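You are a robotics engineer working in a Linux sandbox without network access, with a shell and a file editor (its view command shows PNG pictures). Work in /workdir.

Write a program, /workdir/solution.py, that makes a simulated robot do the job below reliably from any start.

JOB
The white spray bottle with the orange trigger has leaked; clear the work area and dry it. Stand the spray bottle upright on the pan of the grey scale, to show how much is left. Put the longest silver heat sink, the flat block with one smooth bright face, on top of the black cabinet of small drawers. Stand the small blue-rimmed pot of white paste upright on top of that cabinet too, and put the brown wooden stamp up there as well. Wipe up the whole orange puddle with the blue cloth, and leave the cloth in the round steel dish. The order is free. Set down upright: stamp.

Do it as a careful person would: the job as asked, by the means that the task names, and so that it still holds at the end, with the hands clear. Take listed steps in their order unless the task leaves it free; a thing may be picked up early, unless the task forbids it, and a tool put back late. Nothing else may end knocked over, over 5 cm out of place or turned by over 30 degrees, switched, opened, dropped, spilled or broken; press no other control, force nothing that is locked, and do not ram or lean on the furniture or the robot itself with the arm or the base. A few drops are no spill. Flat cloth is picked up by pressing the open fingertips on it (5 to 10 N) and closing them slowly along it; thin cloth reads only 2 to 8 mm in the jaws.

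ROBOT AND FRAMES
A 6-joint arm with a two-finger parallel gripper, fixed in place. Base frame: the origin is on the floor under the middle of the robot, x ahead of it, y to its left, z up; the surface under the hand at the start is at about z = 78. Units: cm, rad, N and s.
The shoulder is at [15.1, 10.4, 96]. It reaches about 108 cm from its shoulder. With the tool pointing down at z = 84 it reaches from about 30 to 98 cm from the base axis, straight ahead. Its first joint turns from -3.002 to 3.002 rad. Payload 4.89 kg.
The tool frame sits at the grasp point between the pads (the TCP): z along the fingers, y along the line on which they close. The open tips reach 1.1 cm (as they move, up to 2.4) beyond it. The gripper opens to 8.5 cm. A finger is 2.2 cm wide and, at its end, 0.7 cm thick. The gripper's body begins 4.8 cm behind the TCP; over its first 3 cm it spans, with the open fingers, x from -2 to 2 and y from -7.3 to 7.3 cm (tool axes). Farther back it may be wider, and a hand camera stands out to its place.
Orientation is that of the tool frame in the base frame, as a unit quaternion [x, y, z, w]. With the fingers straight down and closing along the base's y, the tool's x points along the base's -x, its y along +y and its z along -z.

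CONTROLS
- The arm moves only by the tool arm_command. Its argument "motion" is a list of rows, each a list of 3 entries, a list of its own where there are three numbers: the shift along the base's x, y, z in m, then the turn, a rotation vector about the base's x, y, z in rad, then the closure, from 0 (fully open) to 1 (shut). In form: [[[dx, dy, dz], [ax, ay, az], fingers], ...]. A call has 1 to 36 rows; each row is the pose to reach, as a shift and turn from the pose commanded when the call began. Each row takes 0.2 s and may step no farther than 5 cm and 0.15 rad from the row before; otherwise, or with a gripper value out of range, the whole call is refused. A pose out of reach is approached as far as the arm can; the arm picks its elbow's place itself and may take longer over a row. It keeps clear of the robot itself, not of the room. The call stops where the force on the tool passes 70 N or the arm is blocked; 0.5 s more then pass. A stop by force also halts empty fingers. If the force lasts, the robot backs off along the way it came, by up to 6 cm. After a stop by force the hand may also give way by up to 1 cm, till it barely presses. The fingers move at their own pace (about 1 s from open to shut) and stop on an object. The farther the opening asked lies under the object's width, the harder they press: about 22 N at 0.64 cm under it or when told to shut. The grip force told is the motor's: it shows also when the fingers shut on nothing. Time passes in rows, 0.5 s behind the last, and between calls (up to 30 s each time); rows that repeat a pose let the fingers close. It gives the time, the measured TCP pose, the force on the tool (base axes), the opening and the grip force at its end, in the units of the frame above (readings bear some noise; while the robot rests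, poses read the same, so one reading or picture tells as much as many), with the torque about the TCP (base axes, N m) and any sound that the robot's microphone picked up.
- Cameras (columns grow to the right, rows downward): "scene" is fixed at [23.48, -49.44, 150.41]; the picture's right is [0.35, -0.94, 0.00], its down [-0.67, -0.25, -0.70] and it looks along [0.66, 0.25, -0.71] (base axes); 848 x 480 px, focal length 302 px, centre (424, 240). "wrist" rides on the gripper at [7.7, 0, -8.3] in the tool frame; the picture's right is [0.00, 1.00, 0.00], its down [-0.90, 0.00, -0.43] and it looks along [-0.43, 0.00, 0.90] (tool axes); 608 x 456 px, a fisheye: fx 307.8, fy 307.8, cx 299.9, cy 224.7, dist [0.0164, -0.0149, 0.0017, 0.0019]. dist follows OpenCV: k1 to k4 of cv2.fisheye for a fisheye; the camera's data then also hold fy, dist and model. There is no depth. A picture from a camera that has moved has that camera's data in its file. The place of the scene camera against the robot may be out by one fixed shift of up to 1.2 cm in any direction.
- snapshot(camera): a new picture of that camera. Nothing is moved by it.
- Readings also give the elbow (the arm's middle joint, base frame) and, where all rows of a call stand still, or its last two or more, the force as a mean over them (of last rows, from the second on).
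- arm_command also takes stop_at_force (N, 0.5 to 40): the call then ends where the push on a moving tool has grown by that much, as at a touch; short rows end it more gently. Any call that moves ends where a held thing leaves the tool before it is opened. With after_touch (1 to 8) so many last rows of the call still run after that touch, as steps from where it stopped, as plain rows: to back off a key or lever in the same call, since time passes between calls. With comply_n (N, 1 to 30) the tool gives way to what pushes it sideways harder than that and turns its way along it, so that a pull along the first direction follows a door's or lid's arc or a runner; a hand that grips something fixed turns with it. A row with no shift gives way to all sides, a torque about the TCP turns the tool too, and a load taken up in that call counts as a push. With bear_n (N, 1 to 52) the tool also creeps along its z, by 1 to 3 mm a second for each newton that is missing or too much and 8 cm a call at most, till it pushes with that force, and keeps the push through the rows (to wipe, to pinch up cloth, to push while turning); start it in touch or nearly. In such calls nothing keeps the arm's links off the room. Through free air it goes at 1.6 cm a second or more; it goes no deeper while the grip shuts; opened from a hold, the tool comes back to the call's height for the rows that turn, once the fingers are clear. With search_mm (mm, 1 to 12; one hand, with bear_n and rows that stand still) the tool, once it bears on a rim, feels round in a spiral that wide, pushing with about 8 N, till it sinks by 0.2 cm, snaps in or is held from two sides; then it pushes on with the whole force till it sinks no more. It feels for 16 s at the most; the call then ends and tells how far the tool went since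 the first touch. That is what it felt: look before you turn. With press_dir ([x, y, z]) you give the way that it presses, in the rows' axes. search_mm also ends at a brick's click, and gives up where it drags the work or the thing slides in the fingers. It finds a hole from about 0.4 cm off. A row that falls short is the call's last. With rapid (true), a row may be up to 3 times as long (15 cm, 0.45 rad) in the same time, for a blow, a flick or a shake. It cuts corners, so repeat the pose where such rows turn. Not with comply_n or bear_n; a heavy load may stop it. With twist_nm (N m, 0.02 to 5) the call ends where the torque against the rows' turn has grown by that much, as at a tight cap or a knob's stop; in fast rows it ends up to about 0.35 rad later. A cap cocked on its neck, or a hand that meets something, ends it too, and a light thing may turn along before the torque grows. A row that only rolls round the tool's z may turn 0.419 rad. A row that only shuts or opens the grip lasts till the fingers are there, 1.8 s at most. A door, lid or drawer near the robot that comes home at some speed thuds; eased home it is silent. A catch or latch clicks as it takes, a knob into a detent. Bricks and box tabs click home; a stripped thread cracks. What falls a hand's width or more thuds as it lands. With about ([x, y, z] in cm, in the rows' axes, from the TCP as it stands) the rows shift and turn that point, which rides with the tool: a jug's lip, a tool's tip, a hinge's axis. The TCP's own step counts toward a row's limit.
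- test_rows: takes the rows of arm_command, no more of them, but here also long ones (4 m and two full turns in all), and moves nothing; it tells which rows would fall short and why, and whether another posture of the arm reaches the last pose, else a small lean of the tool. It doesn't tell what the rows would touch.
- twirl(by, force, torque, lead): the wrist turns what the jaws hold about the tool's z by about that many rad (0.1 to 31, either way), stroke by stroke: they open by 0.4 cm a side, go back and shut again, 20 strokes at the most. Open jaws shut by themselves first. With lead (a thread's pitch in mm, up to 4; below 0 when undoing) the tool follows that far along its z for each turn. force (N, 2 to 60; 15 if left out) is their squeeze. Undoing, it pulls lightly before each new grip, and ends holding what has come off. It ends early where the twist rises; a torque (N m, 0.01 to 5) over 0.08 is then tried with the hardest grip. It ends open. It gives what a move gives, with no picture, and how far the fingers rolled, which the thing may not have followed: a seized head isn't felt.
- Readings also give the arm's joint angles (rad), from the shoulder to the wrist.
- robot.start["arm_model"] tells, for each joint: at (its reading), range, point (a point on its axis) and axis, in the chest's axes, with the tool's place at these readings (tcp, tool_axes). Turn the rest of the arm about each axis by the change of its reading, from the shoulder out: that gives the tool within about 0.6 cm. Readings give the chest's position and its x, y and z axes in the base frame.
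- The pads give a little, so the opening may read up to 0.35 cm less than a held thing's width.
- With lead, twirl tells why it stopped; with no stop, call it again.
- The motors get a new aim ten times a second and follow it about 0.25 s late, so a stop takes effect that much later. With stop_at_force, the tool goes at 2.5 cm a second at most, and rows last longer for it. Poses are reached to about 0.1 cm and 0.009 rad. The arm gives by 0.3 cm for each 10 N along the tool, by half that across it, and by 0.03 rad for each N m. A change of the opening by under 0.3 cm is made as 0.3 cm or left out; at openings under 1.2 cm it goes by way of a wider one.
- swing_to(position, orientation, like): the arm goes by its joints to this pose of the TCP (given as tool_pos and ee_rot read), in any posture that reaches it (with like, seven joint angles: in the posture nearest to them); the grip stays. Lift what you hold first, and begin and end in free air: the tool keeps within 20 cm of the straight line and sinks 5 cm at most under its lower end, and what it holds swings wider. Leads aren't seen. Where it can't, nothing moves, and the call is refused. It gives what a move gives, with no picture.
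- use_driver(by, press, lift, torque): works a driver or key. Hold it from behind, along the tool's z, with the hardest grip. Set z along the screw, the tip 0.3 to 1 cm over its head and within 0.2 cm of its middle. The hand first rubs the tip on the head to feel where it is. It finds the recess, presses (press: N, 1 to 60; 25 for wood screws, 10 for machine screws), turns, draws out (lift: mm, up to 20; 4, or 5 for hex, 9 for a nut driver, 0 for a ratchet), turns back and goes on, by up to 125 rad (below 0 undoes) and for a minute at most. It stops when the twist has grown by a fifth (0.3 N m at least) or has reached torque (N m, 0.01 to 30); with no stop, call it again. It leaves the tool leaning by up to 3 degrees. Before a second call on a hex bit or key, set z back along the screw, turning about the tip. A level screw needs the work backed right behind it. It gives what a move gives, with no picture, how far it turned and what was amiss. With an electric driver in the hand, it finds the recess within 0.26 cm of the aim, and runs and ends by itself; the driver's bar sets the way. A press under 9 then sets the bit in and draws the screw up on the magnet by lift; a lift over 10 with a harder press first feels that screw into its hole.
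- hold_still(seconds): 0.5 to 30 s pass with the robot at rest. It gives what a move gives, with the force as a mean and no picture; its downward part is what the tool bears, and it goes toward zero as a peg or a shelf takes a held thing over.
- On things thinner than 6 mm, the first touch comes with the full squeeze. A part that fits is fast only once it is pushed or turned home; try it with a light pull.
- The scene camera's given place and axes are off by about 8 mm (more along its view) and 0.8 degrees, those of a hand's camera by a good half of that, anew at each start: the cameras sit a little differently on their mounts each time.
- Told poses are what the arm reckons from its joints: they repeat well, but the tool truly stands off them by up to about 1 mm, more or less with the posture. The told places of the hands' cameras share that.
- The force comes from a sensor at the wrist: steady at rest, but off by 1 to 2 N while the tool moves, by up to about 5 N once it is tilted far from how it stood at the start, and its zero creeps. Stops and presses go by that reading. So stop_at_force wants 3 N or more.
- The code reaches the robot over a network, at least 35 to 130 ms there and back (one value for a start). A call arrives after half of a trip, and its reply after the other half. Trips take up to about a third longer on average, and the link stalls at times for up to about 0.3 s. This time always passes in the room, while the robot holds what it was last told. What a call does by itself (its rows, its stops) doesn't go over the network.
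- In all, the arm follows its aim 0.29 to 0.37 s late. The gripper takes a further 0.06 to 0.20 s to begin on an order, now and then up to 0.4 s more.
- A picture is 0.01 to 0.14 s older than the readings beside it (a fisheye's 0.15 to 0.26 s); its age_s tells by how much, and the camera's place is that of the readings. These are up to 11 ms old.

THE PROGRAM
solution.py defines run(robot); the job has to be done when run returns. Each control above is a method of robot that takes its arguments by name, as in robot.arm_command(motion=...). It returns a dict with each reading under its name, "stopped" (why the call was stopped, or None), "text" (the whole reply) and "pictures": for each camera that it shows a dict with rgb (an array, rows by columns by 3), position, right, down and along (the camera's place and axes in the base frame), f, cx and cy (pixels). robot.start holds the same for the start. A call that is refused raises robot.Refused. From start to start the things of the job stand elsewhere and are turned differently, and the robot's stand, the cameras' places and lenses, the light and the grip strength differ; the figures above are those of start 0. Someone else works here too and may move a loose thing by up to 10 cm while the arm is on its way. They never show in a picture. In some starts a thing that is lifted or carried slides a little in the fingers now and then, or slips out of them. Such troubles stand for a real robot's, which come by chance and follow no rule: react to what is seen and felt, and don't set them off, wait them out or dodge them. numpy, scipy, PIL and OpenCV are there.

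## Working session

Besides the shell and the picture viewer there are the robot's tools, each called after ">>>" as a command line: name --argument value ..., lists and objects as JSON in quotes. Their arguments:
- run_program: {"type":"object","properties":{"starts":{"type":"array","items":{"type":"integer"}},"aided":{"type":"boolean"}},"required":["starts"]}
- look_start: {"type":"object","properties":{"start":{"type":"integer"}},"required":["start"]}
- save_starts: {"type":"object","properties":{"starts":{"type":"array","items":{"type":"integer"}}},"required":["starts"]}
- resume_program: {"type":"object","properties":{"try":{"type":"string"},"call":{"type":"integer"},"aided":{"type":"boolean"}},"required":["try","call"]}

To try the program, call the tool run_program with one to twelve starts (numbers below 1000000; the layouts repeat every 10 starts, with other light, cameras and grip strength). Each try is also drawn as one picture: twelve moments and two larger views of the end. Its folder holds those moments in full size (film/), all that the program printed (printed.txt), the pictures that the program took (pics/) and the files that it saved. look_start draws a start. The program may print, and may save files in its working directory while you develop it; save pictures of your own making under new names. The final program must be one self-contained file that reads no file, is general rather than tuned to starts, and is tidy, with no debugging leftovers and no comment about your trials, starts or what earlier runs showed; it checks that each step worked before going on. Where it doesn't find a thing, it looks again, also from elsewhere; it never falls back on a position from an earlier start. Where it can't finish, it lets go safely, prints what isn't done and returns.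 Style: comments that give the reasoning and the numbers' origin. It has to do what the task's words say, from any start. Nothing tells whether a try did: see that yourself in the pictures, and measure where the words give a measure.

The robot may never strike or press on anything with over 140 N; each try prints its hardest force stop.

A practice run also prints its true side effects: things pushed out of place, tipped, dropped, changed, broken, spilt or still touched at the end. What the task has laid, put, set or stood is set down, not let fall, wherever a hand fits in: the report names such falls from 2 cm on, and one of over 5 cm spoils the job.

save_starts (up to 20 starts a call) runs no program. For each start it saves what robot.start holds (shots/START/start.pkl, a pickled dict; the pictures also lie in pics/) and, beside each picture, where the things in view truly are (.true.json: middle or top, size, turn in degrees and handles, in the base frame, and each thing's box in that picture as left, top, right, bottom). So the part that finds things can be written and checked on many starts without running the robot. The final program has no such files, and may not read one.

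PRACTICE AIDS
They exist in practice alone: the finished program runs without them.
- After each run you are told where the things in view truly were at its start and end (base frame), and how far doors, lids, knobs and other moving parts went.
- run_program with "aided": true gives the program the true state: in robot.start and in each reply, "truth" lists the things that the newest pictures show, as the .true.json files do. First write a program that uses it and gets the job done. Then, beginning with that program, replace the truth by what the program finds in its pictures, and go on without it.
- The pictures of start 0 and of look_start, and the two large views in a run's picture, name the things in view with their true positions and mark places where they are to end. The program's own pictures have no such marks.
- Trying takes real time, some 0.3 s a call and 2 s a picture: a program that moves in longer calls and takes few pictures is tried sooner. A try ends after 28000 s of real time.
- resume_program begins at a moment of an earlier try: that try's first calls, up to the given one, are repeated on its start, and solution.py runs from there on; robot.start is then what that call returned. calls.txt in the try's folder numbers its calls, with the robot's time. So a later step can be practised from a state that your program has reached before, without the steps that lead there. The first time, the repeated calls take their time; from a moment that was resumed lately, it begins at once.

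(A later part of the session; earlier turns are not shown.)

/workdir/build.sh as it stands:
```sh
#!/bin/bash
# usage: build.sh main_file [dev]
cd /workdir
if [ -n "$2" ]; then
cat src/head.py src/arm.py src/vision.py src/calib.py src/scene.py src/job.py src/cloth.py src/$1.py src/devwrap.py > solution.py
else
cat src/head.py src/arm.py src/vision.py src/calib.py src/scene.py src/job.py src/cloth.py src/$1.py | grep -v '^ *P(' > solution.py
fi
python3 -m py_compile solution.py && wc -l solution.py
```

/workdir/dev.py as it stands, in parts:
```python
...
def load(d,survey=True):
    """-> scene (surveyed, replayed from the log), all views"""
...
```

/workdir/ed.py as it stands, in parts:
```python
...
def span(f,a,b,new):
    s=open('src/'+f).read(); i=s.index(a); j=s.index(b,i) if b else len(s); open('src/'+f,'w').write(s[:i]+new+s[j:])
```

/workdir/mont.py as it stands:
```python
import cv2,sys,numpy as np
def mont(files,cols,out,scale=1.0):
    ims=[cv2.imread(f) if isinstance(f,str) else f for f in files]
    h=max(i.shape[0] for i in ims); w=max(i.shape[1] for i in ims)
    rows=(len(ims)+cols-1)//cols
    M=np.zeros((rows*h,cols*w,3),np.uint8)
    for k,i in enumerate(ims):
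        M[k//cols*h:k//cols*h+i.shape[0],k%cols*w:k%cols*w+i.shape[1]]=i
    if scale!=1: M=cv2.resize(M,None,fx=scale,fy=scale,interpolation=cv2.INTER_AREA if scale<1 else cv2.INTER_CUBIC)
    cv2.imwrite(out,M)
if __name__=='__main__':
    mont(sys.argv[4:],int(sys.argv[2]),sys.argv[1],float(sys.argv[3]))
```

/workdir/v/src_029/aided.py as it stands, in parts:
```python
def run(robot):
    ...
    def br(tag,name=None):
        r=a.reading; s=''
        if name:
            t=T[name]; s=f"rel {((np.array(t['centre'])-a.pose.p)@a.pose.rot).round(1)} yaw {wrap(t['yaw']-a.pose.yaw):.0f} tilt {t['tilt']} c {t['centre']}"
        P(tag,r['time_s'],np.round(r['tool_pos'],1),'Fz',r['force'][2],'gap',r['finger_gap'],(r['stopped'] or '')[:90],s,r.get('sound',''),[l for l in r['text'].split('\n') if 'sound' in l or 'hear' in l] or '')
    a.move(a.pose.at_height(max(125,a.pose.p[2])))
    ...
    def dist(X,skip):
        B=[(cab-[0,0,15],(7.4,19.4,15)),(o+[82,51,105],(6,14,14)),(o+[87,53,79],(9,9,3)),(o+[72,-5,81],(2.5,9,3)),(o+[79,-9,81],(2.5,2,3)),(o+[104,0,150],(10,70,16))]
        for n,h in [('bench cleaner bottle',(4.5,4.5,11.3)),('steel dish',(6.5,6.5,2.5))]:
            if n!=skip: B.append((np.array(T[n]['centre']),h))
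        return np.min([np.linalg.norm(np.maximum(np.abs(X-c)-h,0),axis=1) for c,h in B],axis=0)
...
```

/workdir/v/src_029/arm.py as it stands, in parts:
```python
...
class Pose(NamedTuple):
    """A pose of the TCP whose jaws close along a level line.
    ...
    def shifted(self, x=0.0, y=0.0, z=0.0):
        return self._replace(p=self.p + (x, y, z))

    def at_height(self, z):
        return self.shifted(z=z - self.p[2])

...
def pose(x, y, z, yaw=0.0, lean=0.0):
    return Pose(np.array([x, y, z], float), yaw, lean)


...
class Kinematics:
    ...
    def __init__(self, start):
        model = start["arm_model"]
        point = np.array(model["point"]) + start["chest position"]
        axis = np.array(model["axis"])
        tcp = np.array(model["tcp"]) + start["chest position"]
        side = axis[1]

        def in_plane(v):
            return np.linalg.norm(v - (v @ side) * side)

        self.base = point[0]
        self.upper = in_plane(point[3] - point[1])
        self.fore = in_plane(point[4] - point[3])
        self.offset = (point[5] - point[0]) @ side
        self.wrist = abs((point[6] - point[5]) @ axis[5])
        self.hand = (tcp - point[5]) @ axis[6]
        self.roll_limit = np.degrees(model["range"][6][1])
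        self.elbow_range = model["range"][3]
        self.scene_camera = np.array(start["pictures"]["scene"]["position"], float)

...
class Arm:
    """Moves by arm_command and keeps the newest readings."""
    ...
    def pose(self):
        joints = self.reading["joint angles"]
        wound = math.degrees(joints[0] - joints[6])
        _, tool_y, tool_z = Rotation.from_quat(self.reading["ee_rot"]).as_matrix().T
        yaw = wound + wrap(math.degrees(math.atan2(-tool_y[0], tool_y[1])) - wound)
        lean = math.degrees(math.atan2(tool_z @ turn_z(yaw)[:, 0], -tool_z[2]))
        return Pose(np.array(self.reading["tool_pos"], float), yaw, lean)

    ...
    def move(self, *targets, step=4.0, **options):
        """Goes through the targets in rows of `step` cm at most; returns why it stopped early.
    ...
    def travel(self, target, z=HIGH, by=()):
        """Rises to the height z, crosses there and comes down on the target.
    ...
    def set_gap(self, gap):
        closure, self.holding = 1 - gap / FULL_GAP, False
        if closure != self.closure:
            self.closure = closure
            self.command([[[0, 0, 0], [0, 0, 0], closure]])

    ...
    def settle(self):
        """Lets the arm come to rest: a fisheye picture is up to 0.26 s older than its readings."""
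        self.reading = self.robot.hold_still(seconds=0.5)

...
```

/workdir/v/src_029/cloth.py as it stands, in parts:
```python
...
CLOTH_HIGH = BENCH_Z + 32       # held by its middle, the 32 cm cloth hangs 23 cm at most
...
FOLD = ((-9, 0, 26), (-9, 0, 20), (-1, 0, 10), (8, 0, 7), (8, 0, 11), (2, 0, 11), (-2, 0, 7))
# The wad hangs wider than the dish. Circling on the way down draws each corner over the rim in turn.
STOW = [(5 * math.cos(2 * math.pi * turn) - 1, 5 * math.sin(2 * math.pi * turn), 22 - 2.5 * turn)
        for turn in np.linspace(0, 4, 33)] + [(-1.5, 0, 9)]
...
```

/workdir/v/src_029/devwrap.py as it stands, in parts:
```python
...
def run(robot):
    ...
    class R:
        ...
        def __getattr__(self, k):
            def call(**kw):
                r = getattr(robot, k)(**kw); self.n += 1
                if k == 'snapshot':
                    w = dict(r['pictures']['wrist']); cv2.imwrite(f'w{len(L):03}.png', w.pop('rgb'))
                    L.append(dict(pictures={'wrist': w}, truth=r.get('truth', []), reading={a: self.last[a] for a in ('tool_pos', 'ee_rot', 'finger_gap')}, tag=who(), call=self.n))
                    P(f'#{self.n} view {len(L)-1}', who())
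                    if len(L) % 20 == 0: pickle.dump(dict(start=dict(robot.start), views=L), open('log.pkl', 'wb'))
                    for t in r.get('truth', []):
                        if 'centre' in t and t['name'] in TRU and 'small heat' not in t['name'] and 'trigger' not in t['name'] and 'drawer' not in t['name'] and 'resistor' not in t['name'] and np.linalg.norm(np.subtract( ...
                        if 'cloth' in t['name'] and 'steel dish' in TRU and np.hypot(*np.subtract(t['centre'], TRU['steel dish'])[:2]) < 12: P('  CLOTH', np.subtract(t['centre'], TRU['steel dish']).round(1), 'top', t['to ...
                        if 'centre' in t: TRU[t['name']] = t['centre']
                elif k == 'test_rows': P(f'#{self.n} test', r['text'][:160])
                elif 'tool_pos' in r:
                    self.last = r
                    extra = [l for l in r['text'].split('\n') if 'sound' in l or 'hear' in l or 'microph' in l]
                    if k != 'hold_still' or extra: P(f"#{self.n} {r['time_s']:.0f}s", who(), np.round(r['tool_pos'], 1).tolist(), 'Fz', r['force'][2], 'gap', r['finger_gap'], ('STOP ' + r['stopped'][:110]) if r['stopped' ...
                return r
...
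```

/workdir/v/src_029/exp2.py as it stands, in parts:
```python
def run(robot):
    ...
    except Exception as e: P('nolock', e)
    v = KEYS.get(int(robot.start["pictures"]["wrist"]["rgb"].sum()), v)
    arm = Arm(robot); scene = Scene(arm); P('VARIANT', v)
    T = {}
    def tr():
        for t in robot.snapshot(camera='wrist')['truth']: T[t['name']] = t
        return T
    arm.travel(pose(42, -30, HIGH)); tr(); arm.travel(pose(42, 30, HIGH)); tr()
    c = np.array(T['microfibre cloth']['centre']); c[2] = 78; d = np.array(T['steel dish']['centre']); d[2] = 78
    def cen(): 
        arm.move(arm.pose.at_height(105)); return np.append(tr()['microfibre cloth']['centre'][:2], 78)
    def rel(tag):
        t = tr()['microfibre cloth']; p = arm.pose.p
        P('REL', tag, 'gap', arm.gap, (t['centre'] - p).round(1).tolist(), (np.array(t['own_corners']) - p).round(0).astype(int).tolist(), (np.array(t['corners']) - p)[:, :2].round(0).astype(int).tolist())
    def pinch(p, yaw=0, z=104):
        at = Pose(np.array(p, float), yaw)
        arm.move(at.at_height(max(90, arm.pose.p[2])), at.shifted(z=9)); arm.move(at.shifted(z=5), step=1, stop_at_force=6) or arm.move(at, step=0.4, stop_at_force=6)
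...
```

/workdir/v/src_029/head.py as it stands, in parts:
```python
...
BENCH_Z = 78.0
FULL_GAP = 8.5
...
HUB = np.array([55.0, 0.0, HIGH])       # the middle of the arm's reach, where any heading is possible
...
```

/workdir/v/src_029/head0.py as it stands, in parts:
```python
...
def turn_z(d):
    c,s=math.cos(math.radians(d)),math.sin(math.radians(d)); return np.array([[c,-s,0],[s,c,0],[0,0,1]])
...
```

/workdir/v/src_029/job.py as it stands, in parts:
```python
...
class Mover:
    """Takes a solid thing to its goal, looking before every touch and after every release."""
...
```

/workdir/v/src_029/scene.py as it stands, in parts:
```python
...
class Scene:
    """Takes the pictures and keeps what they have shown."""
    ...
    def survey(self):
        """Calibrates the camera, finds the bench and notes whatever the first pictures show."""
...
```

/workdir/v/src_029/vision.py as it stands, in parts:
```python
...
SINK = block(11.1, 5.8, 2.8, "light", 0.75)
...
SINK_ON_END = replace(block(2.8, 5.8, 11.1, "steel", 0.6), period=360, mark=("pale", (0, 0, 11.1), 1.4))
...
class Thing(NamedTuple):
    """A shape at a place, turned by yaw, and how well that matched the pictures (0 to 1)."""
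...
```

```bash
cd /workdir && cat > src/exp9.py <<'EOF'
def spiral(turns, top, low, r0=5, r1=5, cx=-1, cy=0, end=(-1.5, 0, 9), phase=0):
    n = round(turns * 8) + 1
    return [(r * math.cos(2 * math.pi * (t + phase)) + cx, r * math.sin(2 * math.pi * (t + phase)) + cy, z)
            for t, r, z in zip(np.linspace(0, turns, n), np.linspace(r0, r1, n), np.linspace(top, low, n))] + [end]


PATH, FILM = STOW, True


def run(robot):
    robot.start["pictures"].setdefault("scene", dict(position=[0, -90, 190]))
    if "tool_pos" not in robot.start:
        robot.start.update({k: v for k, v in robot.hold_still(seconds=0.5).items() if k != "pictures"})
    arm = Arm(robot); arm.closure = 1.0
    def truth(): return {t['name']: t for t in robot.snapshot(camera='wrist')['truth']}
    d0 = np.array(truth()['steel dish']['centre']) - (0, 0, 2.5)
    path = [Pose(d0 + offset[:3], *offset[3:]) for offset in PATH]
    arm.travel(path[0], CLOTH_HIGH)
    if FILM:
        for k in range(1, len(path), 2):
            robot.snapshot(camera='scene'); robot.snapshot(camera='wrist'); arm.move(*path[k:k + 2], step=3)
    else:
        arm.move(*path[1:], step=3)
    arm.move(path[-1].at_height(BENCH_Z + 3.5), step=0.5, stop_at_force=10)
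    arm.set_gap(6.0)
    arm.move(arm.pose.shifted(z=9), step=2)
    arm.set_gap(FULL_GAP)
    arm.move(Pose(d0 + (-3, 0, 28), 0, -15)); arm.settle()
    T = truth(); c, d = T['microfibre cloth'], T['steel dish']
    print('cloth', np.subtract(c['centre'], d['centre']).round(1), 'top', c['top_z'], 'dish', np.subtract(d['centre'], d0)[:2].round(1), 'box', (np.min(c['corners'], 0) - d['centre']).round(1), (np.max(c['corners'], 0) - d['centre']).round(1), [(round(float(np.hypot(*np.subtract(k, d['centre'])[:2])), 1), k[2]) for k in c['own_corners']])
EOF
./build.sh exp9
```

```text
1588 solution.py
```

>>> resume_program --try "030_start159" --call 220 --aided true

```text
start 159: the program ran to its end; ended at 456 s after 60 calls; force stops 0; side effects: none; picture: runs/031_start159/film.png
truly, at the start (base frame, cm): bench cleaner bottle middle [45.7, -16.0, 89.2], turned -21.0 degrees; parts scale pan top [71.8, -36.0, 79.8], turned -90.0 degrees; long heat sink middle [60.4, -15.0, 79.4], turned 34.0 degrees; small parts cabinet top top [94.0, 2.0, 108.0], turned -90.0 degrees; thermal paste pot middle [78.4, 8.1, 79.7], turned -148.0 degrees; rubber stamp middle [73.5, 34.5, 81.3], turned -90.0 degrees; microfibre cloth middle [48.1, 34.9, 78.3], its own corners [[31.6, 51.9, 78.3], [31.3, 19.5, 78.4], [63.6, 18.7, 78.3], [63.8, 51.0, 78.5]], 100% lying open; steel dish middle [45.8, -43.5, 80.5], turned 123.0 degrees; bench cleaner bottle trigger middle [42.8, -14.9, 96.0], turned to -0.0 degrees (shut 0.0, open 20.0)
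truly, at the end (base frame, cm): bench cleaner bottle middle [70.2, -36.0, 91.0], turned 0.0 degrees; rubber stamp middle [93.2, 15.0, 111.3], turned -104.0 degrees; microfibre cloth middle [45.9, -42.5, 82.3], its own corners [[44.0, -43.4, 78.7], [44.9, -44.7, 78.7], [47.4, -44.2, 78.7], [46.5, -36.2, 78.3]], 16% lying open; steel dish middle [45.8, -43.5, 80.5], turned 123.0 degrees; parts scale tare button middle [61.4, -41.5, 79.9], slid to -0.0 (shut 0.0, open 0.2); lid middle [33.5, -60.5, 78.5], turned -90.0 degrees; white screw pot middle [35.0, -70.0, 79.7], turned -90.0 degrees; parts scale middle [70.0, -36.0, 78.9], turned -90.0 degrees; board screw middle [33.5, -70.6, 78.7], turned 152.0 degrees; board screw middle [35.4, -71.6, 78.7], turned 2.0 degrees; board screw middle [34.5, -71.3, 78.7], turned 177.0 degrees; hand screwdriver middle [52.2, -71.4, 79.2], turned 10.0 degrees
truly, parts that move: bench cleaner bottle trigger turns from 0 (shut) to 20 (open) degrees: -0 at the start, -0 to -0 on the way, -0 at the end; desk fan vanes turns from 0 (shut) to 180 (open) degrees: 0 at the start, 0 to 0 on the way, 0 at the end; top left small parts cabinet drawer slides from 0 (shut) to 125 (open) mm: 0 at the start, 0 to 0 on the way, 0 at the end; top second small parts cabinet drawer slides from 0 (shut) to 125 (open) mm: 0 at the start, 0 to 0 on the way, 0 at the end; second left small parts cabinet drawer slides from 0 (shut) to 125 (open) mm: 0 at the start, 0 to 0 on the way, 0 at the end; top third small parts cabinet drawer slides from 0 (shut) to 125 (open) mm: 0 at the start, 0 to 0 on the way, 0 at the end; top right small parts cabinet drawer slides from 0 (shut) to 125 (open) mm: 0 at the start, 0 to 0 on the way, 0 at the end; second third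 small parts cabinet drawer slides from 0 (shut) to 125 (open) mm: 0 at the start, 0 to 0 on the way, 0 at the end
cloth [0.1 1.  1.8] top 88.0 dish [0. 0.] box [-6.5 -4.4 -2.2] [ 7.7 10.3  3.4] [(1.8, 78.7), (1.5, 78.7), (1.7, 78.7), (7.3, 78.3)]
```

```bash
cd /workdir && cat > t52.py <<'EOF'
import cv2,json,glob,sys,numpy as np
from mont import mont
d=sys.argv[1]; p=np.array(eval(sys.argv[2])); ims=[]
S=sorted(glob.glob(f'runs/{d}/pics/*_scene.png')); W=sorted(glob.glob(f'runs/{d}/pics/*_wrist.png'))
for k,f in enumerate(S):
    c=json.load(open(f[:-3]+'json')); v=p-c['position']; u=[int(c['f']*(v@c[a])/(v@c['along'])+c[b]) for a,b in (('right','cx'),('down','cy'))]
    im=cv2.copyMakeBorder(cv2.imread(f),100,100,100,100,0)[u[1]+40:u[1]+160,u[0]+40:u[0]+160]; im=cv2.resize(im,(260,260),interpolation=cv2.INTER_CUBIC); cv2.putText(im,str(k),(4,22),0,0.7,(0,255,255),2); ims.append(im)
ims+=[cv2.resize(cv2.imread(f)[:,76:532],(260,260),interpolation=cv2.INTER_AREA) for f in (W[2],W[10],W[13],W[15],W[17],W[18],W[-1])]
mont(ims,6,'v/a.png')
EOF
python3 t52.py 031_start159 "(45.8,-43.5,86)"
```

```text
(no output)
```

View /workdir/v/a.png

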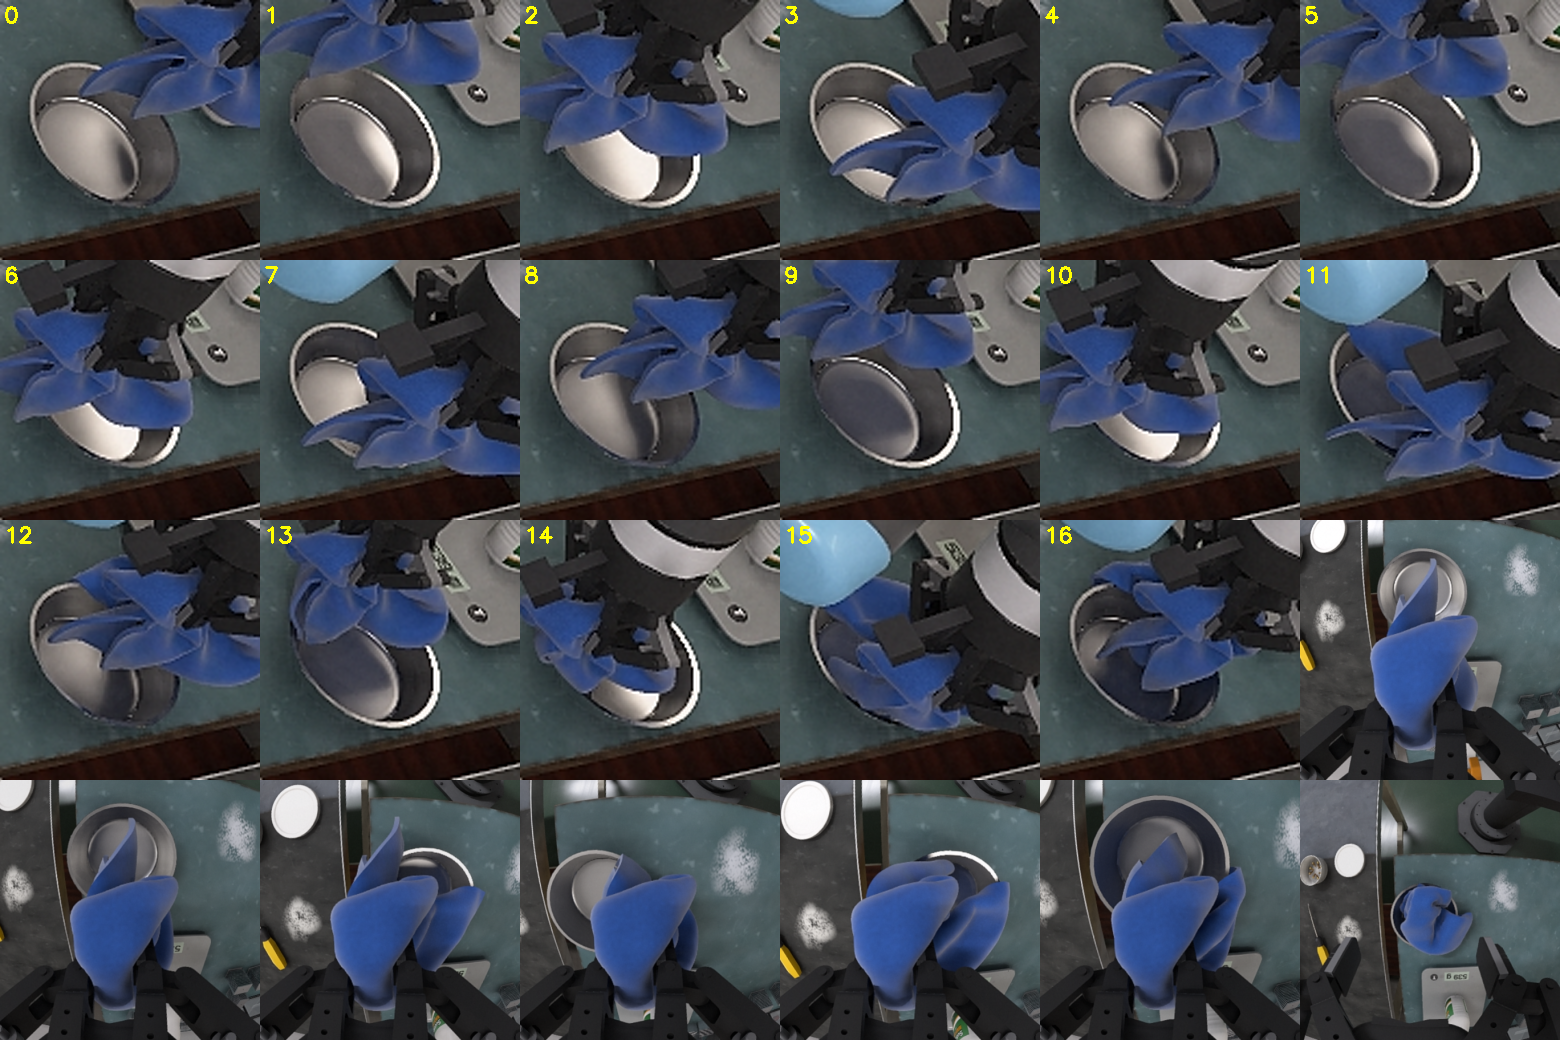

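```bash
cd /workdir && sed -i 's/^PATH, FILM = .*/PATH, FILM = spiral(8, 20, 11), False/' src/exp9.py && ./build.sh exp9
```

```text
1588 solution.py
```

>>> resume_program --try "030_start159" --call 220 --aided true

```text
start 159: the program ran to its end; ended at 456 s after 13 calls; force stops 0; side effects: none; picture: runs/032_start159/film.png
truly, at the start (base frame, cm): bench cleaner bottle middle [45.7, -16.0, 89.2], turned -21.0 degrees; parts scale pan top [71.8, -36.0, 79.8], turned -90.0 degrees; long heat sink middle [60.4, -15.0, 79.4], turned 34.0 degrees; small parts cabinet top top [94.0, 2.0, 108.0], turned -90.0 degrees; thermal paste pot middle [78.4, 8.1, 79.7], turned -148.0 degrees; rubber stamp middle [73.5, 34.5, 81.3], turned -90.0 degrees; microfibre cloth middle [48.1, 34.9, 78.3], its own corners [[31.6, 51.9, 78.3], [31.3, 19.5, 78.4], [63.6, 18.7, 78.3], [63.8, 51.0, 78.5]], 100% lying open; steel dish middle [45.8, -43.5, 80.5], turned 123.0 degrees; bench cleaner bottle trigger middle [42.8, -14.9, 96.0], turned to -0.0 degrees (shut 0.0, open 20.0)
truly, at the end (base frame, cm): bench cleaner bottle middle [70.2, -36.0, 91.0], turned 0.0 degrees; rubber stamp middle [93.2, 15.0, 111.3], turned -104.0 degrees; microfibre cloth middle [45.5, -43.1, 82.7], its own corners [[43.2, -45.7, 78.6], [45.0, -46.8, 78.6], [48.1, -43.3, 79.2], [41.1, -41.9, 79.8]], 12% lying open; steel dish middle [45.8, -43.5, 80.5], turned 123.0 degrees; parts scale tare button middle [61.4, -41.5, 79.9], slid to -0.0 (shut 0.0, open 0.2); lid middle [33.5, -60.5, 78.5], turned -90.0 degrees; white screw pot middle [35.0, -70.0, 79.7], turned -90.0 degrees; parts scale middle [70.0, -36.0, 78.9], turned -90.0 degrees; board screw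 middle [33.5, -70.6, 78.7], turned 152.0 degrees; board screw middle [34.5, -71.3, 78.7], turned 177.0 degrees; hand screwdriver middle [52.2, -71.4, 79.2], turned 10.0 degrees
truly, parts that move: bench cleaner bottle trigger turns from 0 (shut) to 20 (open) degrees: -0 at the start, -0 to -0 on the way, -0 at the end; parts scale tare button slides from 0 (shut) to 2 (open) mm: -0 at the start, -0 to -0 on the way, -0 at the end; top right small parts cabinet drawer slides from 0 (shut) to 125 (open) mm: 0 at the start, 0 to 0 on the way, 0 at the end
cloth [-0.3  0.4  2.2] top 88.4 dish [0. 0.] box [-6.4 -4.3  2.9] [5.2 4.5 4.8] [(3.4, 78.6), (3.4, 78.6), (2.3, 79.2), (5.0, 79.8)]
```

>>> resume_program --try "030_start161" --call 176 --aided true

```text
start 161: the program ran to its end; ended at 381 s after 13 calls; force stops 0; side effects: none; picture: runs/033_start161/film.png
truly, at the start (base frame, cm): bench cleaner bottle middle [41.5, -11.3, 89.2], turned -64.0 degrees; parts scale pan top [71.8, -36.0, 79.8], turned -90.0 degrees; long heat sink middle [53.5, -12.8, 79.4], turned 131.0 degrees; small parts cabinet top top [94.0, 2.0, 108.0], turned -90.0 degrees; thermal paste pot middle [82.4, 18.0, 79.7], turned -169.0 degrees; rubber stamp middle [73.5, 34.5, 81.3], turned -90.0 degrees; microfibre cloth middle [48.1, 34.9, 78.3], its own corners [[31.6, 51.9, 78.3], [31.3, 19.5, 78.4], [63.6, 18.7, 78.3], [63.8, 51.0, 78.5]], 100% lying open; steel dish middle [39.6, -42.0, 80.5], turned 101.0 degrees; bench cleaner bottle trigger middle [40.2, -8.6, 96.0], turned to -0.0 degrees (shut 0.0, open 20.0)
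truly, at the end (base frame, cm): bench cleaner bottle middle [70.3, -36.1, 91.0], turned 0.0 degrees; parts scale pan top [71.8, -36.0, 79.8], turned -90.0 degrees; long heat sink middle [93.6, 2.3, 109.4], turned -180.0 degrees; small parts cabinet top top [94.0, 2.0, 108.0], turned -90.0 degrees; thermal paste pot middle [93.2, -10.7, 109.7], turned -169.0 degrees; rubber stamp middle [93.1, 15.3, 111.3], turned -107.0 degrees; microfibre cloth middle [38.6, -41.8, 82.6], its own corners [[36.5, -45.7, 79.2], [36.9, -50.1, 82.5], [38.3, -43.4, 80.4], [35.2, -40.8, 80.8]], 13% lying open; steel dish middle [39.6, -42.0, 80.5], turned 101.0 degrees; bench cleaner bottle trigger middle [67.3, -36.0, 97.8], turned to -0.0 degrees (shut 0.0, open 20.0); lid middle [33.5, -60.5, 78.5], turned -90.0 degrees; parts scale tare button middle [61.4, -41.5, 79.9], slid to -0.0 (shut 0.0, open 0.2); white screw pot middle [35.0, -70.0, 79.7], turned -90.0 degrees; board screw middle [36.2, -70.6, 78.7], turned 27.0 degrees; parts scale middle [70.0, -36.0, 78.9], turned -90.0 degrees; hand screwdriver middle [52.2, -71.4, 79.2], turned 10.0 degrees
truly, parts that move: bench cleaner bottle trigger turns from 0 (shut) to 20 (open) degrees: -0 at the start, -0 to -0 on the way, -0 at the end; desk fan vanes turns from 0 (shut) to 180 (open) degrees: 0 at the start, 0 to 0 on the way, 0 at the end; top left small parts cabinet drawer slides from 0 (shut) to 125 (open) mm: 0 at the start, 0 to 0 on the way, 0 at the end; top second small parts cabinet drawer slides from 0 (shut) to 125 (open) mm: 0 at the start, 0 to 0 on the way, 0 at the end; second left small parts cabinet drawer slides from 0 (shut) to 125 (open) mm: 0 at the start, 0 to 0 on the way, 0 at the end; top third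 small parts cabinet drawer slides from 0 (shut) to 125 (open) mm: 0 at the start, 0 to 0 on the way, 0 at the end; top right small parts cabinet drawer slides from 0 (shut) to 125 (open) mm: 0 at the start, 0 to 0 on the way, 0 at the end; second third small parts cabinet drawer slides from 0 (shut) to 125 (open) mm: 0 at the start, 0 to 0 on the way, 0 at the end
cloth [-1.   0.2  2.1] top 88.6 dish [0. 0.] box [-6.8 -8.1  2. ] [5.5 5.4 4.9] [(4.8, 79.2), (8.5, 82.5), (1.9, 80.4), (4.6, 80.8)]
```

>>> resume_program --try "030_start153" --call 219 --aided true

```text
start 153: the program ran to its end; ended at 460 s after 13 calls; force stops 0; side effects: none; picture: runs/034_start153/film.png
truly, at the start (base frame, cm): bench cleaner bottle middle [42.8, -23.4, 89.2], turned 37.0 degrees; parts scale pan top [71.8, -41.0, 79.8], turned -90.0 degrees; long heat sink middle [41.0, -9.5, 79.4], turned 102.0 degrees; small parts cabinet top top [94.0, -3.0, 108.0], turned -90.0 degrees; thermal paste pot middle [82.5, 9.4, 79.7], turned -92.0 degrees; rubber stamp middle [73.5, 29.5, 81.3], turned -90.0 degrees; microfibre cloth middle [48.1, 29.9, 78.3], its own corners [[31.6, 46.9, 78.3], [31.3, 14.5, 78.4], [63.6, 13.7, 78.3], [63.8, 46.0, 78.5]], 100% lying open; steel dish middle [42.5, -46.9, 80.5], turned -170.0 degrees; bench cleaner bottle trigger middle [40.4, -25.2, 96.0], turned to -0.0 degrees (shut 0.0, open 20.0)
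truly, at the end (base frame, cm): bench cleaner bottle middle [70.6, -40.9, 91.0], turned 0.0 degrees; parts scale pan top [71.8, -41.0, 79.8], turned -90.0 degrees; long heat sink middle [93.7, -2.9, 109.4], turned -180.0 degrees; small parts cabinet top top [94.0, -3.0, 108.0], turned -90.0 degrees; thermal paste pot middle [93.3, -15.9, 109.7], turned -89.0 degrees; rubber stamp middle [93.1, 10.1, 111.3], turned -107.0 degrees; microfibre cloth middle [42.5, -45.6, 82.4], its own corners [[39.4, -48.3, 78.7], [42.9, -50.2, 78.7], [41.7, -47.0, 79.9], [42.1, -39.7, 78.3]], 14% lying open; steel dish middle [42.5, -46.9, 80.5], turned -170.0 degrees; bench cleaner bottle trigger middle [67.5, -40.9, 97.8], turned to -0.0 degrees (shut 0.0, open 20.0); lid middle [33.5, -65.5, 78.5], turned -90.0 degrees; parts scale tare button middle [61.4, -46.5, 79.9], slid to -0.0 (shut 0.0, open 0.2); white screw pot middle [35.0, -75.0, 79.7], turned -90.0 degrees; board screw middle [36.2, -75.6, 78.7], turned 27.0 degrees; board screw middle [34.5, -76.3, 78.7], turned 177.0 degrees; board screw middle [35.4, -76.6, 78.7], turned 2.0 degrees; parts scale middle [70.0, -41.0, 78.9], turned -90.0 degrees
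truly, parts that move: bench cleaner bottle trigger turns from 0 (shut) to 20 (open) degrees: -0 at the start, -0 to -0 on the way, -0 at the end; desk fan vanes turns from 0 (shut) to 180 (open) degrees: 0 at the start, 0 to 0 on the way, 0 at the end; top left small parts cabinet drawer slides from 0 (shut) to 125 (open) mm: 0 at the start, 0 to 0 on the way, 0 at the end; second left small parts cabinet drawer slides from 0 (shut) to 125 (open) mm: 0 at the start, 0 to 0 on the way, 0 at the end; top second small parts cabinet drawer slides from 0 (shut) to 125 (open) mm: 0 at the start, 0 to 0 on the way, 0 at the end; top third small parts cabinet drawer slides from 0 (shut) to 125 (open) mm: 0 at the start, 0 to 0 on the way, 0 at the end; top right small parts cabinet drawer slides from 0 (shut) to 125 (open) mm: 0 at the start, 0 to 0 on the way, 0 at the end; second second small parts cabinet drawer slides from 0 (shut) to 125 (open) mm: 0 at the start, 0 to 0 on the way, 0 at the end
cloth [0.  1.3 1.9] top 87.4 dish [0. 0.] box [-5.8 -4.9 -0.9] [ 5.3 11.   3.4] [(3.4, 78.7), (3.3, 78.7), (0.8, 79.9), (7.2, 78.3)]
```

```bash
cd /workdir && sed -i 's/^PATH, FILM = .*/PATH, FILM = spiral(10, 22, 11, r0=6.5, r1=5, phase=0, cy=-0.3), False/' src/exp9.py && ./build.sh exp9
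```

```text
1588 solution.py
```

>>> resume_program --try "030_start153" --call 219 --aided true

```text
start 153: the program ran to its end; ended at 467 s after 14 calls; force stops 0; side effects: none; picture: runs/035_start153/film.png
truly, at the start (base frame, cm): bench cleaner bottle middle [42.8, -23.4, 89.2], turned 37.0 degrees; parts scale pan top [71.8, -41.0, 79.8], turned -90.0 degrees; long heat sink middle [41.0, -9.5, 79.4], turned 102.0 degrees; small parts cabinet top top [94.0, -3.0, 108.0], turned -90.0 degrees; thermal paste pot middle [82.5, 9.4, 79.7], turned -92.0 degrees; rubber stamp middle [73.5, 29.5, 81.3], turned -90.0 degrees; microfibre cloth middle [48.1, 29.9, 78.3], its own corners [[31.6, 46.9, 78.3], [31.3, 14.5, 78.4], [63.6, 13.7, 78.3], [63.8, 46.0, 78.5]], 100% lying open; steel dish middle [42.5, -46.9, 80.5], turned -170.0 degrees; bench cleaner bottle trigger middle [40.4, -25.2, 96.0], turned to -0.0 degrees (shut 0.0, open 20.0)
truly, at the end (base frame, cm): bench cleaner bottle middle [70.6, -40.9, 91.0], turned 0.0 degrees; parts scale pan top [71.8, -41.0, 79.8], turned -90.0 degrees; long heat sink middle [93.7, -2.9, 109.4], turned -180.0 degrees; small parts cabinet top top [94.0, -3.0, 108.0], turned -90.0 degrees; thermal paste pot middle [93.3, -15.9, 109.7], turned -89.0 degrees; rubber stamp middle [93.1, 10.1, 111.3], turned -107.0 degrees; microfibre cloth middle [42.2, -46.4, 82.5], its own corners [[41.8, -51.5, 78.6], [41.8, -51.5, 79.1], [41.6, -46.9, 80.4], [39.6, -49.9, 78.7]], 11% lying open; steel dish middle [42.5, -46.9, 80.5], turned -170.0 degrees; bench cleaner bottle trigger middle [67.5, -40.9, 97.8], turned to -0.0 degrees (shut 0.0, open 20.0); lid middle [33.5, -65.5, 78.5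], turned -90.0 degrees; parts scale tare button middle [61.4, -46.5, 79.9], slid to -0.0 (shut 0.0, open 0.2); white screw pot middle [35.0, -75.0, 79.7], turned -90.0 degrees; board screw middle [36.2, -75.6, 78.7], turned 27.0 degrees; board screw middle [33.5, -75.6, 78.7], turned 152.0 degrees; board screw middle [34.5, -76.3, 78.7], turned 177.0 degrees; parts scale middle [70.0, -41.0, 78.9], turned -90.0 degrees
truly, parts that move: bench cleaner bottle trigger turns from 0 (shut) to 20 (open) degrees: -0 at the start, -0 to -0 on the way, -0 at the end; parts scale tare button slides from 0 (shut) to 2 (open) mm: -0 at the start, -0 to -0 on the way, -0 at the end
cloth [-0.3  0.5  2. ] top 88.1 dish [0. 0.] box [-7.  -5.5  1.6] [5.8 5.8 4.4] [(4.7, 78.6), (4.7, 79.1), (0.9, 80.4), (4.2, 78.7)]
```

>>> resume_program --try "030_start161" --call 176 --aided true

```text
start 161: the program ran to its end; ended at 388 s after 14 calls; force stops 0; side effects: none; picture: runs/036_start161/film.png
truly, at the start (base frame, cm): bench cleaner bottle middle [41.5, -11.3, 89.2], turned -64.0 degrees; parts scale pan top [71.8, -36.0, 79.8], turned -90.0 degrees; long heat sink middle [53.5, -12.8, 79.4], turned 131.0 degrees; small parts cabinet top top [94.0, 2.0, 108.0], turned -90.0 degrees; thermal paste pot middle [82.4, 18.0, 79.7], turned -169.0 degrees; rubber stamp middle [73.5, 34.5, 81.3], turned -90.0 degrees; microfibre cloth middle [48.1, 34.9, 78.3], its own corners [[31.6, 51.9, 78.3], [31.3, 19.5, 78.4], [63.6, 18.7, 78.3], [63.8, 51.0, 78.5]], 100% lying open; steel dish middle [39.6, -42.0, 80.5], turned 101.0 degrees; bench cleaner bottle trigger middle [40.2, -8.6, 96.0], turned to -0.0 degrees (shut 0.0, open 20.0)
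truly, at the end (base frame, cm): bench cleaner bottle middle [70.3, -36.1, 91.0], turned 0.0 degrees; parts scale pan top [71.8, -36.0, 79.8], turned -90.0 degrees; long heat sink middle [93.6, 2.3, 109.4], turned -180.0 degrees; small parts cabinet top top [94.0, 2.0, 108.0], turned -90.0 degrees; thermal paste pot middle [93.2, -10.7, 109.7], turned -169.0 degrees; rubber stamp middle [93.1, 15.3, 111.3], turned -107.0 degrees; microfibre cloth middle [36.9, -40.4, 82.9], its own corners [[35.5, -44.2, 79.0], [36.7, -45.1, 81.3], [37.8, -42.4, 80.2], [34.1, -41.0, 79.0]], 14% lying open; steel dish middle [35.4, -39.9, 80.5], turned 176.0 degrees; bench cleaner bottle trigger middle [67.3, -36.0, 97.8], turned to -0.0 degrees (shut 0.0, open 20.0); lid middle [33.5, -60.5, 78.5], turned -90.0 degrees; parts scale tare button middle [61.4, -41.5, 79.9], slid to -0.0 (shut 0.0, open 0.2); board screw middle [36.6, -69.6, 78.7], turned 98.0 degrees; white screw pot middle [35.0, -70.0, 79.7], turned -90.0 degrees; parts scale middle [70.0, -36.0, 78.9], turned -90.0 degrees; hand screwdriver middle [52.2, -71.4, 79.2], turned 10.0 degrees
truly, parts that move: bench cleaner bottle trigger turns from 0 (shut) to 20 (open) degrees: -0 at the start, -0 to -0 on the way, -0 at the end; parts scale tare button slides from 0 (shut) to 2 (open) mm: -0 at the start, -0 to -0 on the way, -0 at the end
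cloth [ 1.5 -0.5  2.4] top 88.5 dish [-4.2  2.1] box [-5.2 -8.   3.3] [7.8 5.6 5.1] [(4.3, 79.0), (5.4, 81.3), (3.5, 80.2), (1.7, 79.0)]
```

```bash
cd /workdir && sed -i 's/^PATH, FILM = .*/PATH, FILM = [tuple(turn_z(45 * k) @ (np.interp(z, (11, 17), (3.0, 6.3)), 0, z) - (1, 0, 0)) for k, z in enumerate(np.linspace(21, 11, 73))] + [(-1.5, 0, 9)], False/' src/exp9.py && ./build.sh exp9
```

```text
1588 solution.py
```

>>> resume_program --try "030_start161" --call 176 --aided true

```text
start 161: the program ran to its end; ended at 381 s after 13 calls; force stops 0; side effects: none; picture: runs/037_start161/film.png
truly, at the start (base frame, cm): bench cleaner bottle middle [41.5, -11.3, 89.2], turned -64.0 degrees; parts scale pan top [71.8, -36.0, 79.8], turned -90.0 degrees; long heat sink middle [53.5, -12.8, 79.4], turned 131.0 degrees; small parts cabinet top top [94.0, 2.0, 108.0], turned -90.0 degrees; thermal paste pot middle [82.4, 18.0, 79.7], turned -169.0 degrees; rubber stamp middle [73.5, 34.5, 81.3], turned -90.0 degrees; microfibre cloth middle [48.1, 34.9, 78.3], its own corners [[31.6, 51.9, 78.3], [31.3, 19.5, 78.4], [63.6, 18.7, 78.3], [63.8, 51.0, 78.5]], 100% lying open; steel dish middle [39.6, -42.0, 80.5], turned 101.0 degrees; bench cleaner bottle trigger middle [40.2, -8.6, 96.0], turned to -0.0 degrees (shut 0.0, open 20.0)
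truly, at the end (base frame, cm): bench cleaner bottle middle [70.3, -36.1, 91.0], turned 0.0 degrees; parts scale pan top [71.8, -36.0, 79.8], turned -90.0 degrees; long heat sink middle [93.6, 2.3, 109.4], turned -180.0 degrees; small parts cabinet top top [94.0, 2.0, 108.0], turned -90.0 degrees; thermal paste pot middle [93.2, -10.7, 109.7], turned -169.0 degrees; rubber stamp middle [93.1, 15.3, 111.3], turned -107.0 degrees; microfibre cloth middle [38.9, -41.6, 82.8], its own corners [[35.3, -42.9, 78.7], [37.1, -43.5, 78.7], [38.0, -44.1, 80.2], [37.2, -45.0, 79.2]], 12% lying open; steel dish middle [39.6, -42.0, 80.5], turned 101.0 degrees; bench cleaner bottle trigger middle [67.3, -36.0, 97.8], turned to -0.0 degrees (shut 0.0, open 20.0); lid middle [33.5, -60.5, 78.5], turned -90.0 degrees; parts scale tare button middle [61.4, -41.5, 79.9], slid to -0.0 (shut 0.0, open 0.2); white screw pot middle [35.0, -70.0, 79.7], turned -90.0 degrees; parts scale middle [70.0, -36.0, 78.9], turned -90.0 degrees; hand screwdriver middle [52.2, -71.4, 79.2], turned 10.0 degrees
truly, parts that move: bench cleaner bottle trigger turns from 0 (shut) to 20 (open) degrees: -0 at the start, -0 to -0 on the way, -0 at the end; parts scale tare button slides from 0 (shut) to 2 (open) mm: -0 at the start, -0 to -0 on the way, -0 at the end
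cloth [-0.7  0.4  2.3] top 88.9 dish [0. 0.] box [-7.1 -4.8  2.1] [5.5 5.4 5.5] [(4.4, 78.7), (2.9, 78.7), (2.6, 80.2), (3.8, 79.2)]
```

>>> resume_program --try "030_start153" --call 219 --aided true

```text
start 153: the program ran to its end; ended at 461 s after 13 calls; force stops 0; side effects: none; picture: runs/038_start153/film.png
truly, at the start (base frame, cm): bench cleaner bottle middle [42.8, -23.4, 89.2], turned 37.0 degrees; parts scale pan top [71.8, -41.0, 79.8], turned -90.0 degrees; long heat sink middle [41.0, -9.5, 79.4], turned 102.0 degrees; small parts cabinet top top [94.0, -3.0, 108.0], turned -90.0 degrees; thermal paste pot middle [82.5, 9.4, 79.7], turned -92.0 degrees; rubber stamp middle [73.5, 29.5, 81.3], turned -90.0 degrees; microfibre cloth middle [48.1, 29.9, 78.3], its own corners [[31.6, 46.9, 78.3], [31.3, 14.5, 78.4], [63.6, 13.7, 78.3], [63.8, 46.0, 78.5]], 100% lying open; steel dish middle [42.5, -46.9, 80.5], turned -170.0 degrees; bench cleaner bottle trigger middle [40.4, -25.2, 96.0], turned to -0.0 degrees (shut 0.0, open 20.0)
truly, at the end (base frame, cm): bench cleaner bottle middle [70.6, -40.9, 91.0], turned 0.0 degrees; parts scale pan top [71.8, -41.0, 79.8], turned -90.0 degrees; long heat sink middle [93.7, -2.9, 109.4], turned -180.0 degrees; small parts cabinet top top [94.0, -3.0, 108.0], turned -90.0 degrees; thermal paste pot middle [93.3, -15.9, 109.7], turned -89.0 degrees; rubber stamp middle [93.1, 10.1, 111.3], turned -107.0 degrees; microfibre cloth middle [42.1, -46.5, 82.6], its own corners [[38.0, -47.2, 78.7], [42.0, -49.6, 78.7], [41.6, -47.1, 80.7], [38.2, -46.7, 78.7]], 12% lying open; steel dish middle [42.5, -46.9, 80.5], turned -170.0 degrees; bench cleaner bottle trigger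 middle [67.5, -40.9, 97.8], turned to -0.0 degrees (shut 0.0, open 20.0); lid middle [33.5, -65.5, 78.5], turned -90.0 degrees; parts scale tare button middle [61.4, -46.5, 79.9], slid to -0.0 (shut 0.0, open 0.2); board screw middle [36.6, -74.6, 78.7], turned 98.0 degrees; white screw pot middle [35.0, -75.0, 79.7], turned -90.0 degrees; board screw middle [33.5, -75.6, 78.7], turned 152.0 degrees; board screw middle [34.5, -76.3, 78.7], turned 177.0 degrees; board screw middle [35.4, -76.6, 78.7], turned 2.0 degrees
truly, parts that move: bench cleaner bottle trigger turns from 0 (shut) to 20 (open) degrees: -0 at the start, -0 to -0 on the way, -0 at the end; parts scale tare button slides from 0 (shut) to 2 (open) mm: -0 at the start, -0 to -0 on the way, -0 at the end
cloth [-0.4  0.4  2.1] top 88.3 dish [0. 0.] box [-7.  -4.7  1.5] [5.6 5.1 4.5] [(4.5, 78.7), (2.7, 78.7), (0.9, 80.7), (4.3, 78.7)]
```

```bash
cd /workdir && cat > e38.py <<'EOF'
from ed import *
span('cloth.py','# The wad hangs wider than the dish.','WIPES =','''# The wad hangs wider than the dish. Circling on the way down draws each corner over the rim, as long as it
# sinks only about 1 cm a turn. Lower down the circles narrow, or the stiff middle of the wad would drag the dish.
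STOW = [turn_z(45 * k) @ (np.interp(z, (11, 17), (3.0, 6.3)), 0, z) - (1, 0, 0)
        for k, z in enumerate(np.linspace(21, 11, 9 * 8 + 1))] + [(-1.5, 0, 9)]
''')
EOF
python3 e38.py; cat > src/exp10.py <<'EOF'
def run(robot):
    robot.start["pictures"].setdefault("scene", dict(position=[23.42, -49.58, 150.31]))
    if "tool_pos" not in robot.start:
        robot.start.update({k: v for k, v in robot.hold_still(seconds=0.5).items() if k != "pictures"})
    arm = Arm(robot); scene = Scene(arm); scene.survey()
    scene.things[SINK.name] = Thing(SINK, np.array([53.3, 3.4, 78]))
    scene.first_seen[SINK.name] = Thing(SINK_ON_END, np.array([53.3, 3.4, 78]))
    print(Mover(scene, SINK).run())
    arm.travel(Pose(HUB))
EOF
./build.sh exp10 dev
```

```text
1616 solution.py
```

>>> resume_program --try "028_start147" --call 231

```text
start 147: the program ran to its end; ended at 633 s after 127 calls; force stops 0; side effects: none; picture: runs/039_start147/film.png
truly, at the start (base frame, cm): bench cleaner bottle middle [31.1, -19.6, 89.2], turned 58.0 degrees; parts scale pan top [61.8, -36.0, 79.8], turned -90.0 degrees; long heat sink middle [43.6, -22.1, 79.4], turned 168.0 degrees; small parts cabinet top top [84.0, 2.0, 108.0], turned -90.0 degrees; thermal paste pot middle [39.1, 14.4, 79.7], turned 7.0 degrees; rubber stamp middle [63.5, 34.5, 81.3], turned -90.0 degrees; microfibre cloth middle [38.1, 34.9, 78.3], its own corners [[21.6, 51.8, 78.3], [21.3, 19.5, 78.4], [53.6, 18.7, 78.3], [53.8, 51.0, 78.5]], 100% lying open; steel dish middle [33.7, -42.1, 80.5], turned -154.0 degrees
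truly, at the end (base frame, cm): bench cleaner bottle middle [60.3, -36.1, 91.0], turned 0.0 degrees; parts scale pan top [61.8, -36.0, 79.8], turned -90.0 degrees; long heat sink middle [83.4, 2.0, 109.4], turned -179.0 degrees; small parts cabinet top top [84.0, 2.0, 108.0], turned -90.0 degrees; thermal paste pot middle [83.3, -11.0, 109.7], turned 22.0 degrees; rubber stamp middle [83.2, 15.0, 111.3], turned -94.0 degrees; microfibre cloth middle [38.1, 34.9, 78.3], its own corners [[21.6, 51.8, 78.3], [21.3, 19.5, 78.4], [53.6, 18.7, 78.3], [53.8, 51.0, 78.5]], 100% lying open; steel dish middle [33.7, -42.1, 80.5], turned -154.0 degrees; top third small parts cabinet drawer middle [83.5, -2.9, 102.8], slid to 0.0 (shut 0.0, open 12.5); top second small parts cabinet drawer middle [83.5, 6.8, 102.8], slid to 0.0 (shut 0.0, open 12.5); top right small parts cabinet drawer middle [83.5, -12.6, 102.8], slid to 0.0 (shut 0.0, open 12.5); top left small parts cabinet drawer middle [83.5, 16.5, 102.8], slid to 0.0 (shut 0.0, open 12.5); second third small parts cabinet drawer middle [83.5, -2.9, 95.5], slid to 0.0 (shut 0.0, open 12.5); second second small parts cabinet drawer middle [83.5, 6.8, 95.5], slid to 0.0 (shut 0.0, open 12.5); second right small parts cabinet drawer middle [83.5, -12.6, 95.5], slid to 0.0 (shut 0.0, open 12.5); small heat sink middle [61.0, -3.5, 80.9], turned -98.0 degrees
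truly, parts that move: bench cleaner bottle trigger turns from 0 (shut) to 20 (open) degrees: -0 at the start, -0 to -0 on the way, -0 at the end; desk fan vanes turns from 0 (shut) to 180 (open) degrees: 0 at the start, 0 to 0 on the way, 0 at the end; top left small parts cabinet drawer slides from 0 (shut) to 125 (open) mm: 0 at the start, 0 to 0 on the way, 0 at the end; top second small parts cabinet drawer slides from 0 (shut) to 125 (open) mm: 0 at the start, 0 to 0 on the way, 0 at the end; second left small parts cabinet drawer slides from 0 (shut) to 125 (open) mm: 0 at the start, 0 to 0 on the way, 0 at the end; second second small parts cabinet drawer slides from 0 (shut) to 125 (open) mm: 0 at the start, 0 to 0 on the way, 0 at the end; third left small parts cabinet drawer slides from 0 (shut) to 125 (open) mm: 0 at the start, 0 to 0 on the way, 0 at the end; top third small parts cabinet drawer slides from 0 (shut) to 125 (open) mm: 0 at the start, 0 to 0 on the way, 0 at the end
True
```

```bash
cd /workdir && grep "confirm\|note SINK" runs/039_start147/log.txt | tr '\n' '|' | cut -c1-900; echo; ./build.sh main && rm -rf v/src_040 && cp -r src v/src_040 && cp solution.py v/solution_040.py; awk 'length>120{print FILENAME": "FNR": "length}' solution.py; grep -n "P(\|pickle\|open(\|truth\|imwrite" solution.py | grep -v "Grip(\|MORPH\|open_place" | head; python3 -m pyflakes solution.py 2>&1 | head; diff <(cat v/solution_028.py) solution.py | grep -c '^[<>]'
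```

```text
  note SINK_ON_END [53.4, 3.3, 78.0] -180 0.89|  note SINK_ON_END [53.4, 3.4, 78.0] -179 0.88|  confirm heat sink 0.92 |  note SINK_ON_END [53.3, 3.4, 78.0] -180 0.92|  confirm heat sink 0.45 REJECTED|  note SINK_ON_END [53.4, 3.5, 78.0] -180 0.9|  note SINK_ON_END [53.4, 3.4, 78.0] -180 0.88|  confirm heat sink 0.91 |  note SINK_ON_END [53.3, 3.5, 78.0] -180 0.91|  confirm heat sink 0.45 REJECTED|  note SINK [52.9, 2.7, 78.0] -91 0.98|  note SINK [52.9, 2.7, 78.0] -91 0.98|  confirm heat sink 0.98 |  note SINK [52.9, 2.7, 78.0] 89 0.98|  confirm heat sink 0.99 |  note SINK [52.9, 2.5, 78.0] 89 0.99|  confirm heat sink 0.77 |  note SINK [83.4, 2.0, 108.0] 181 0.77|

1592 solution.py
python3.13: No module named pyflakes
98
```

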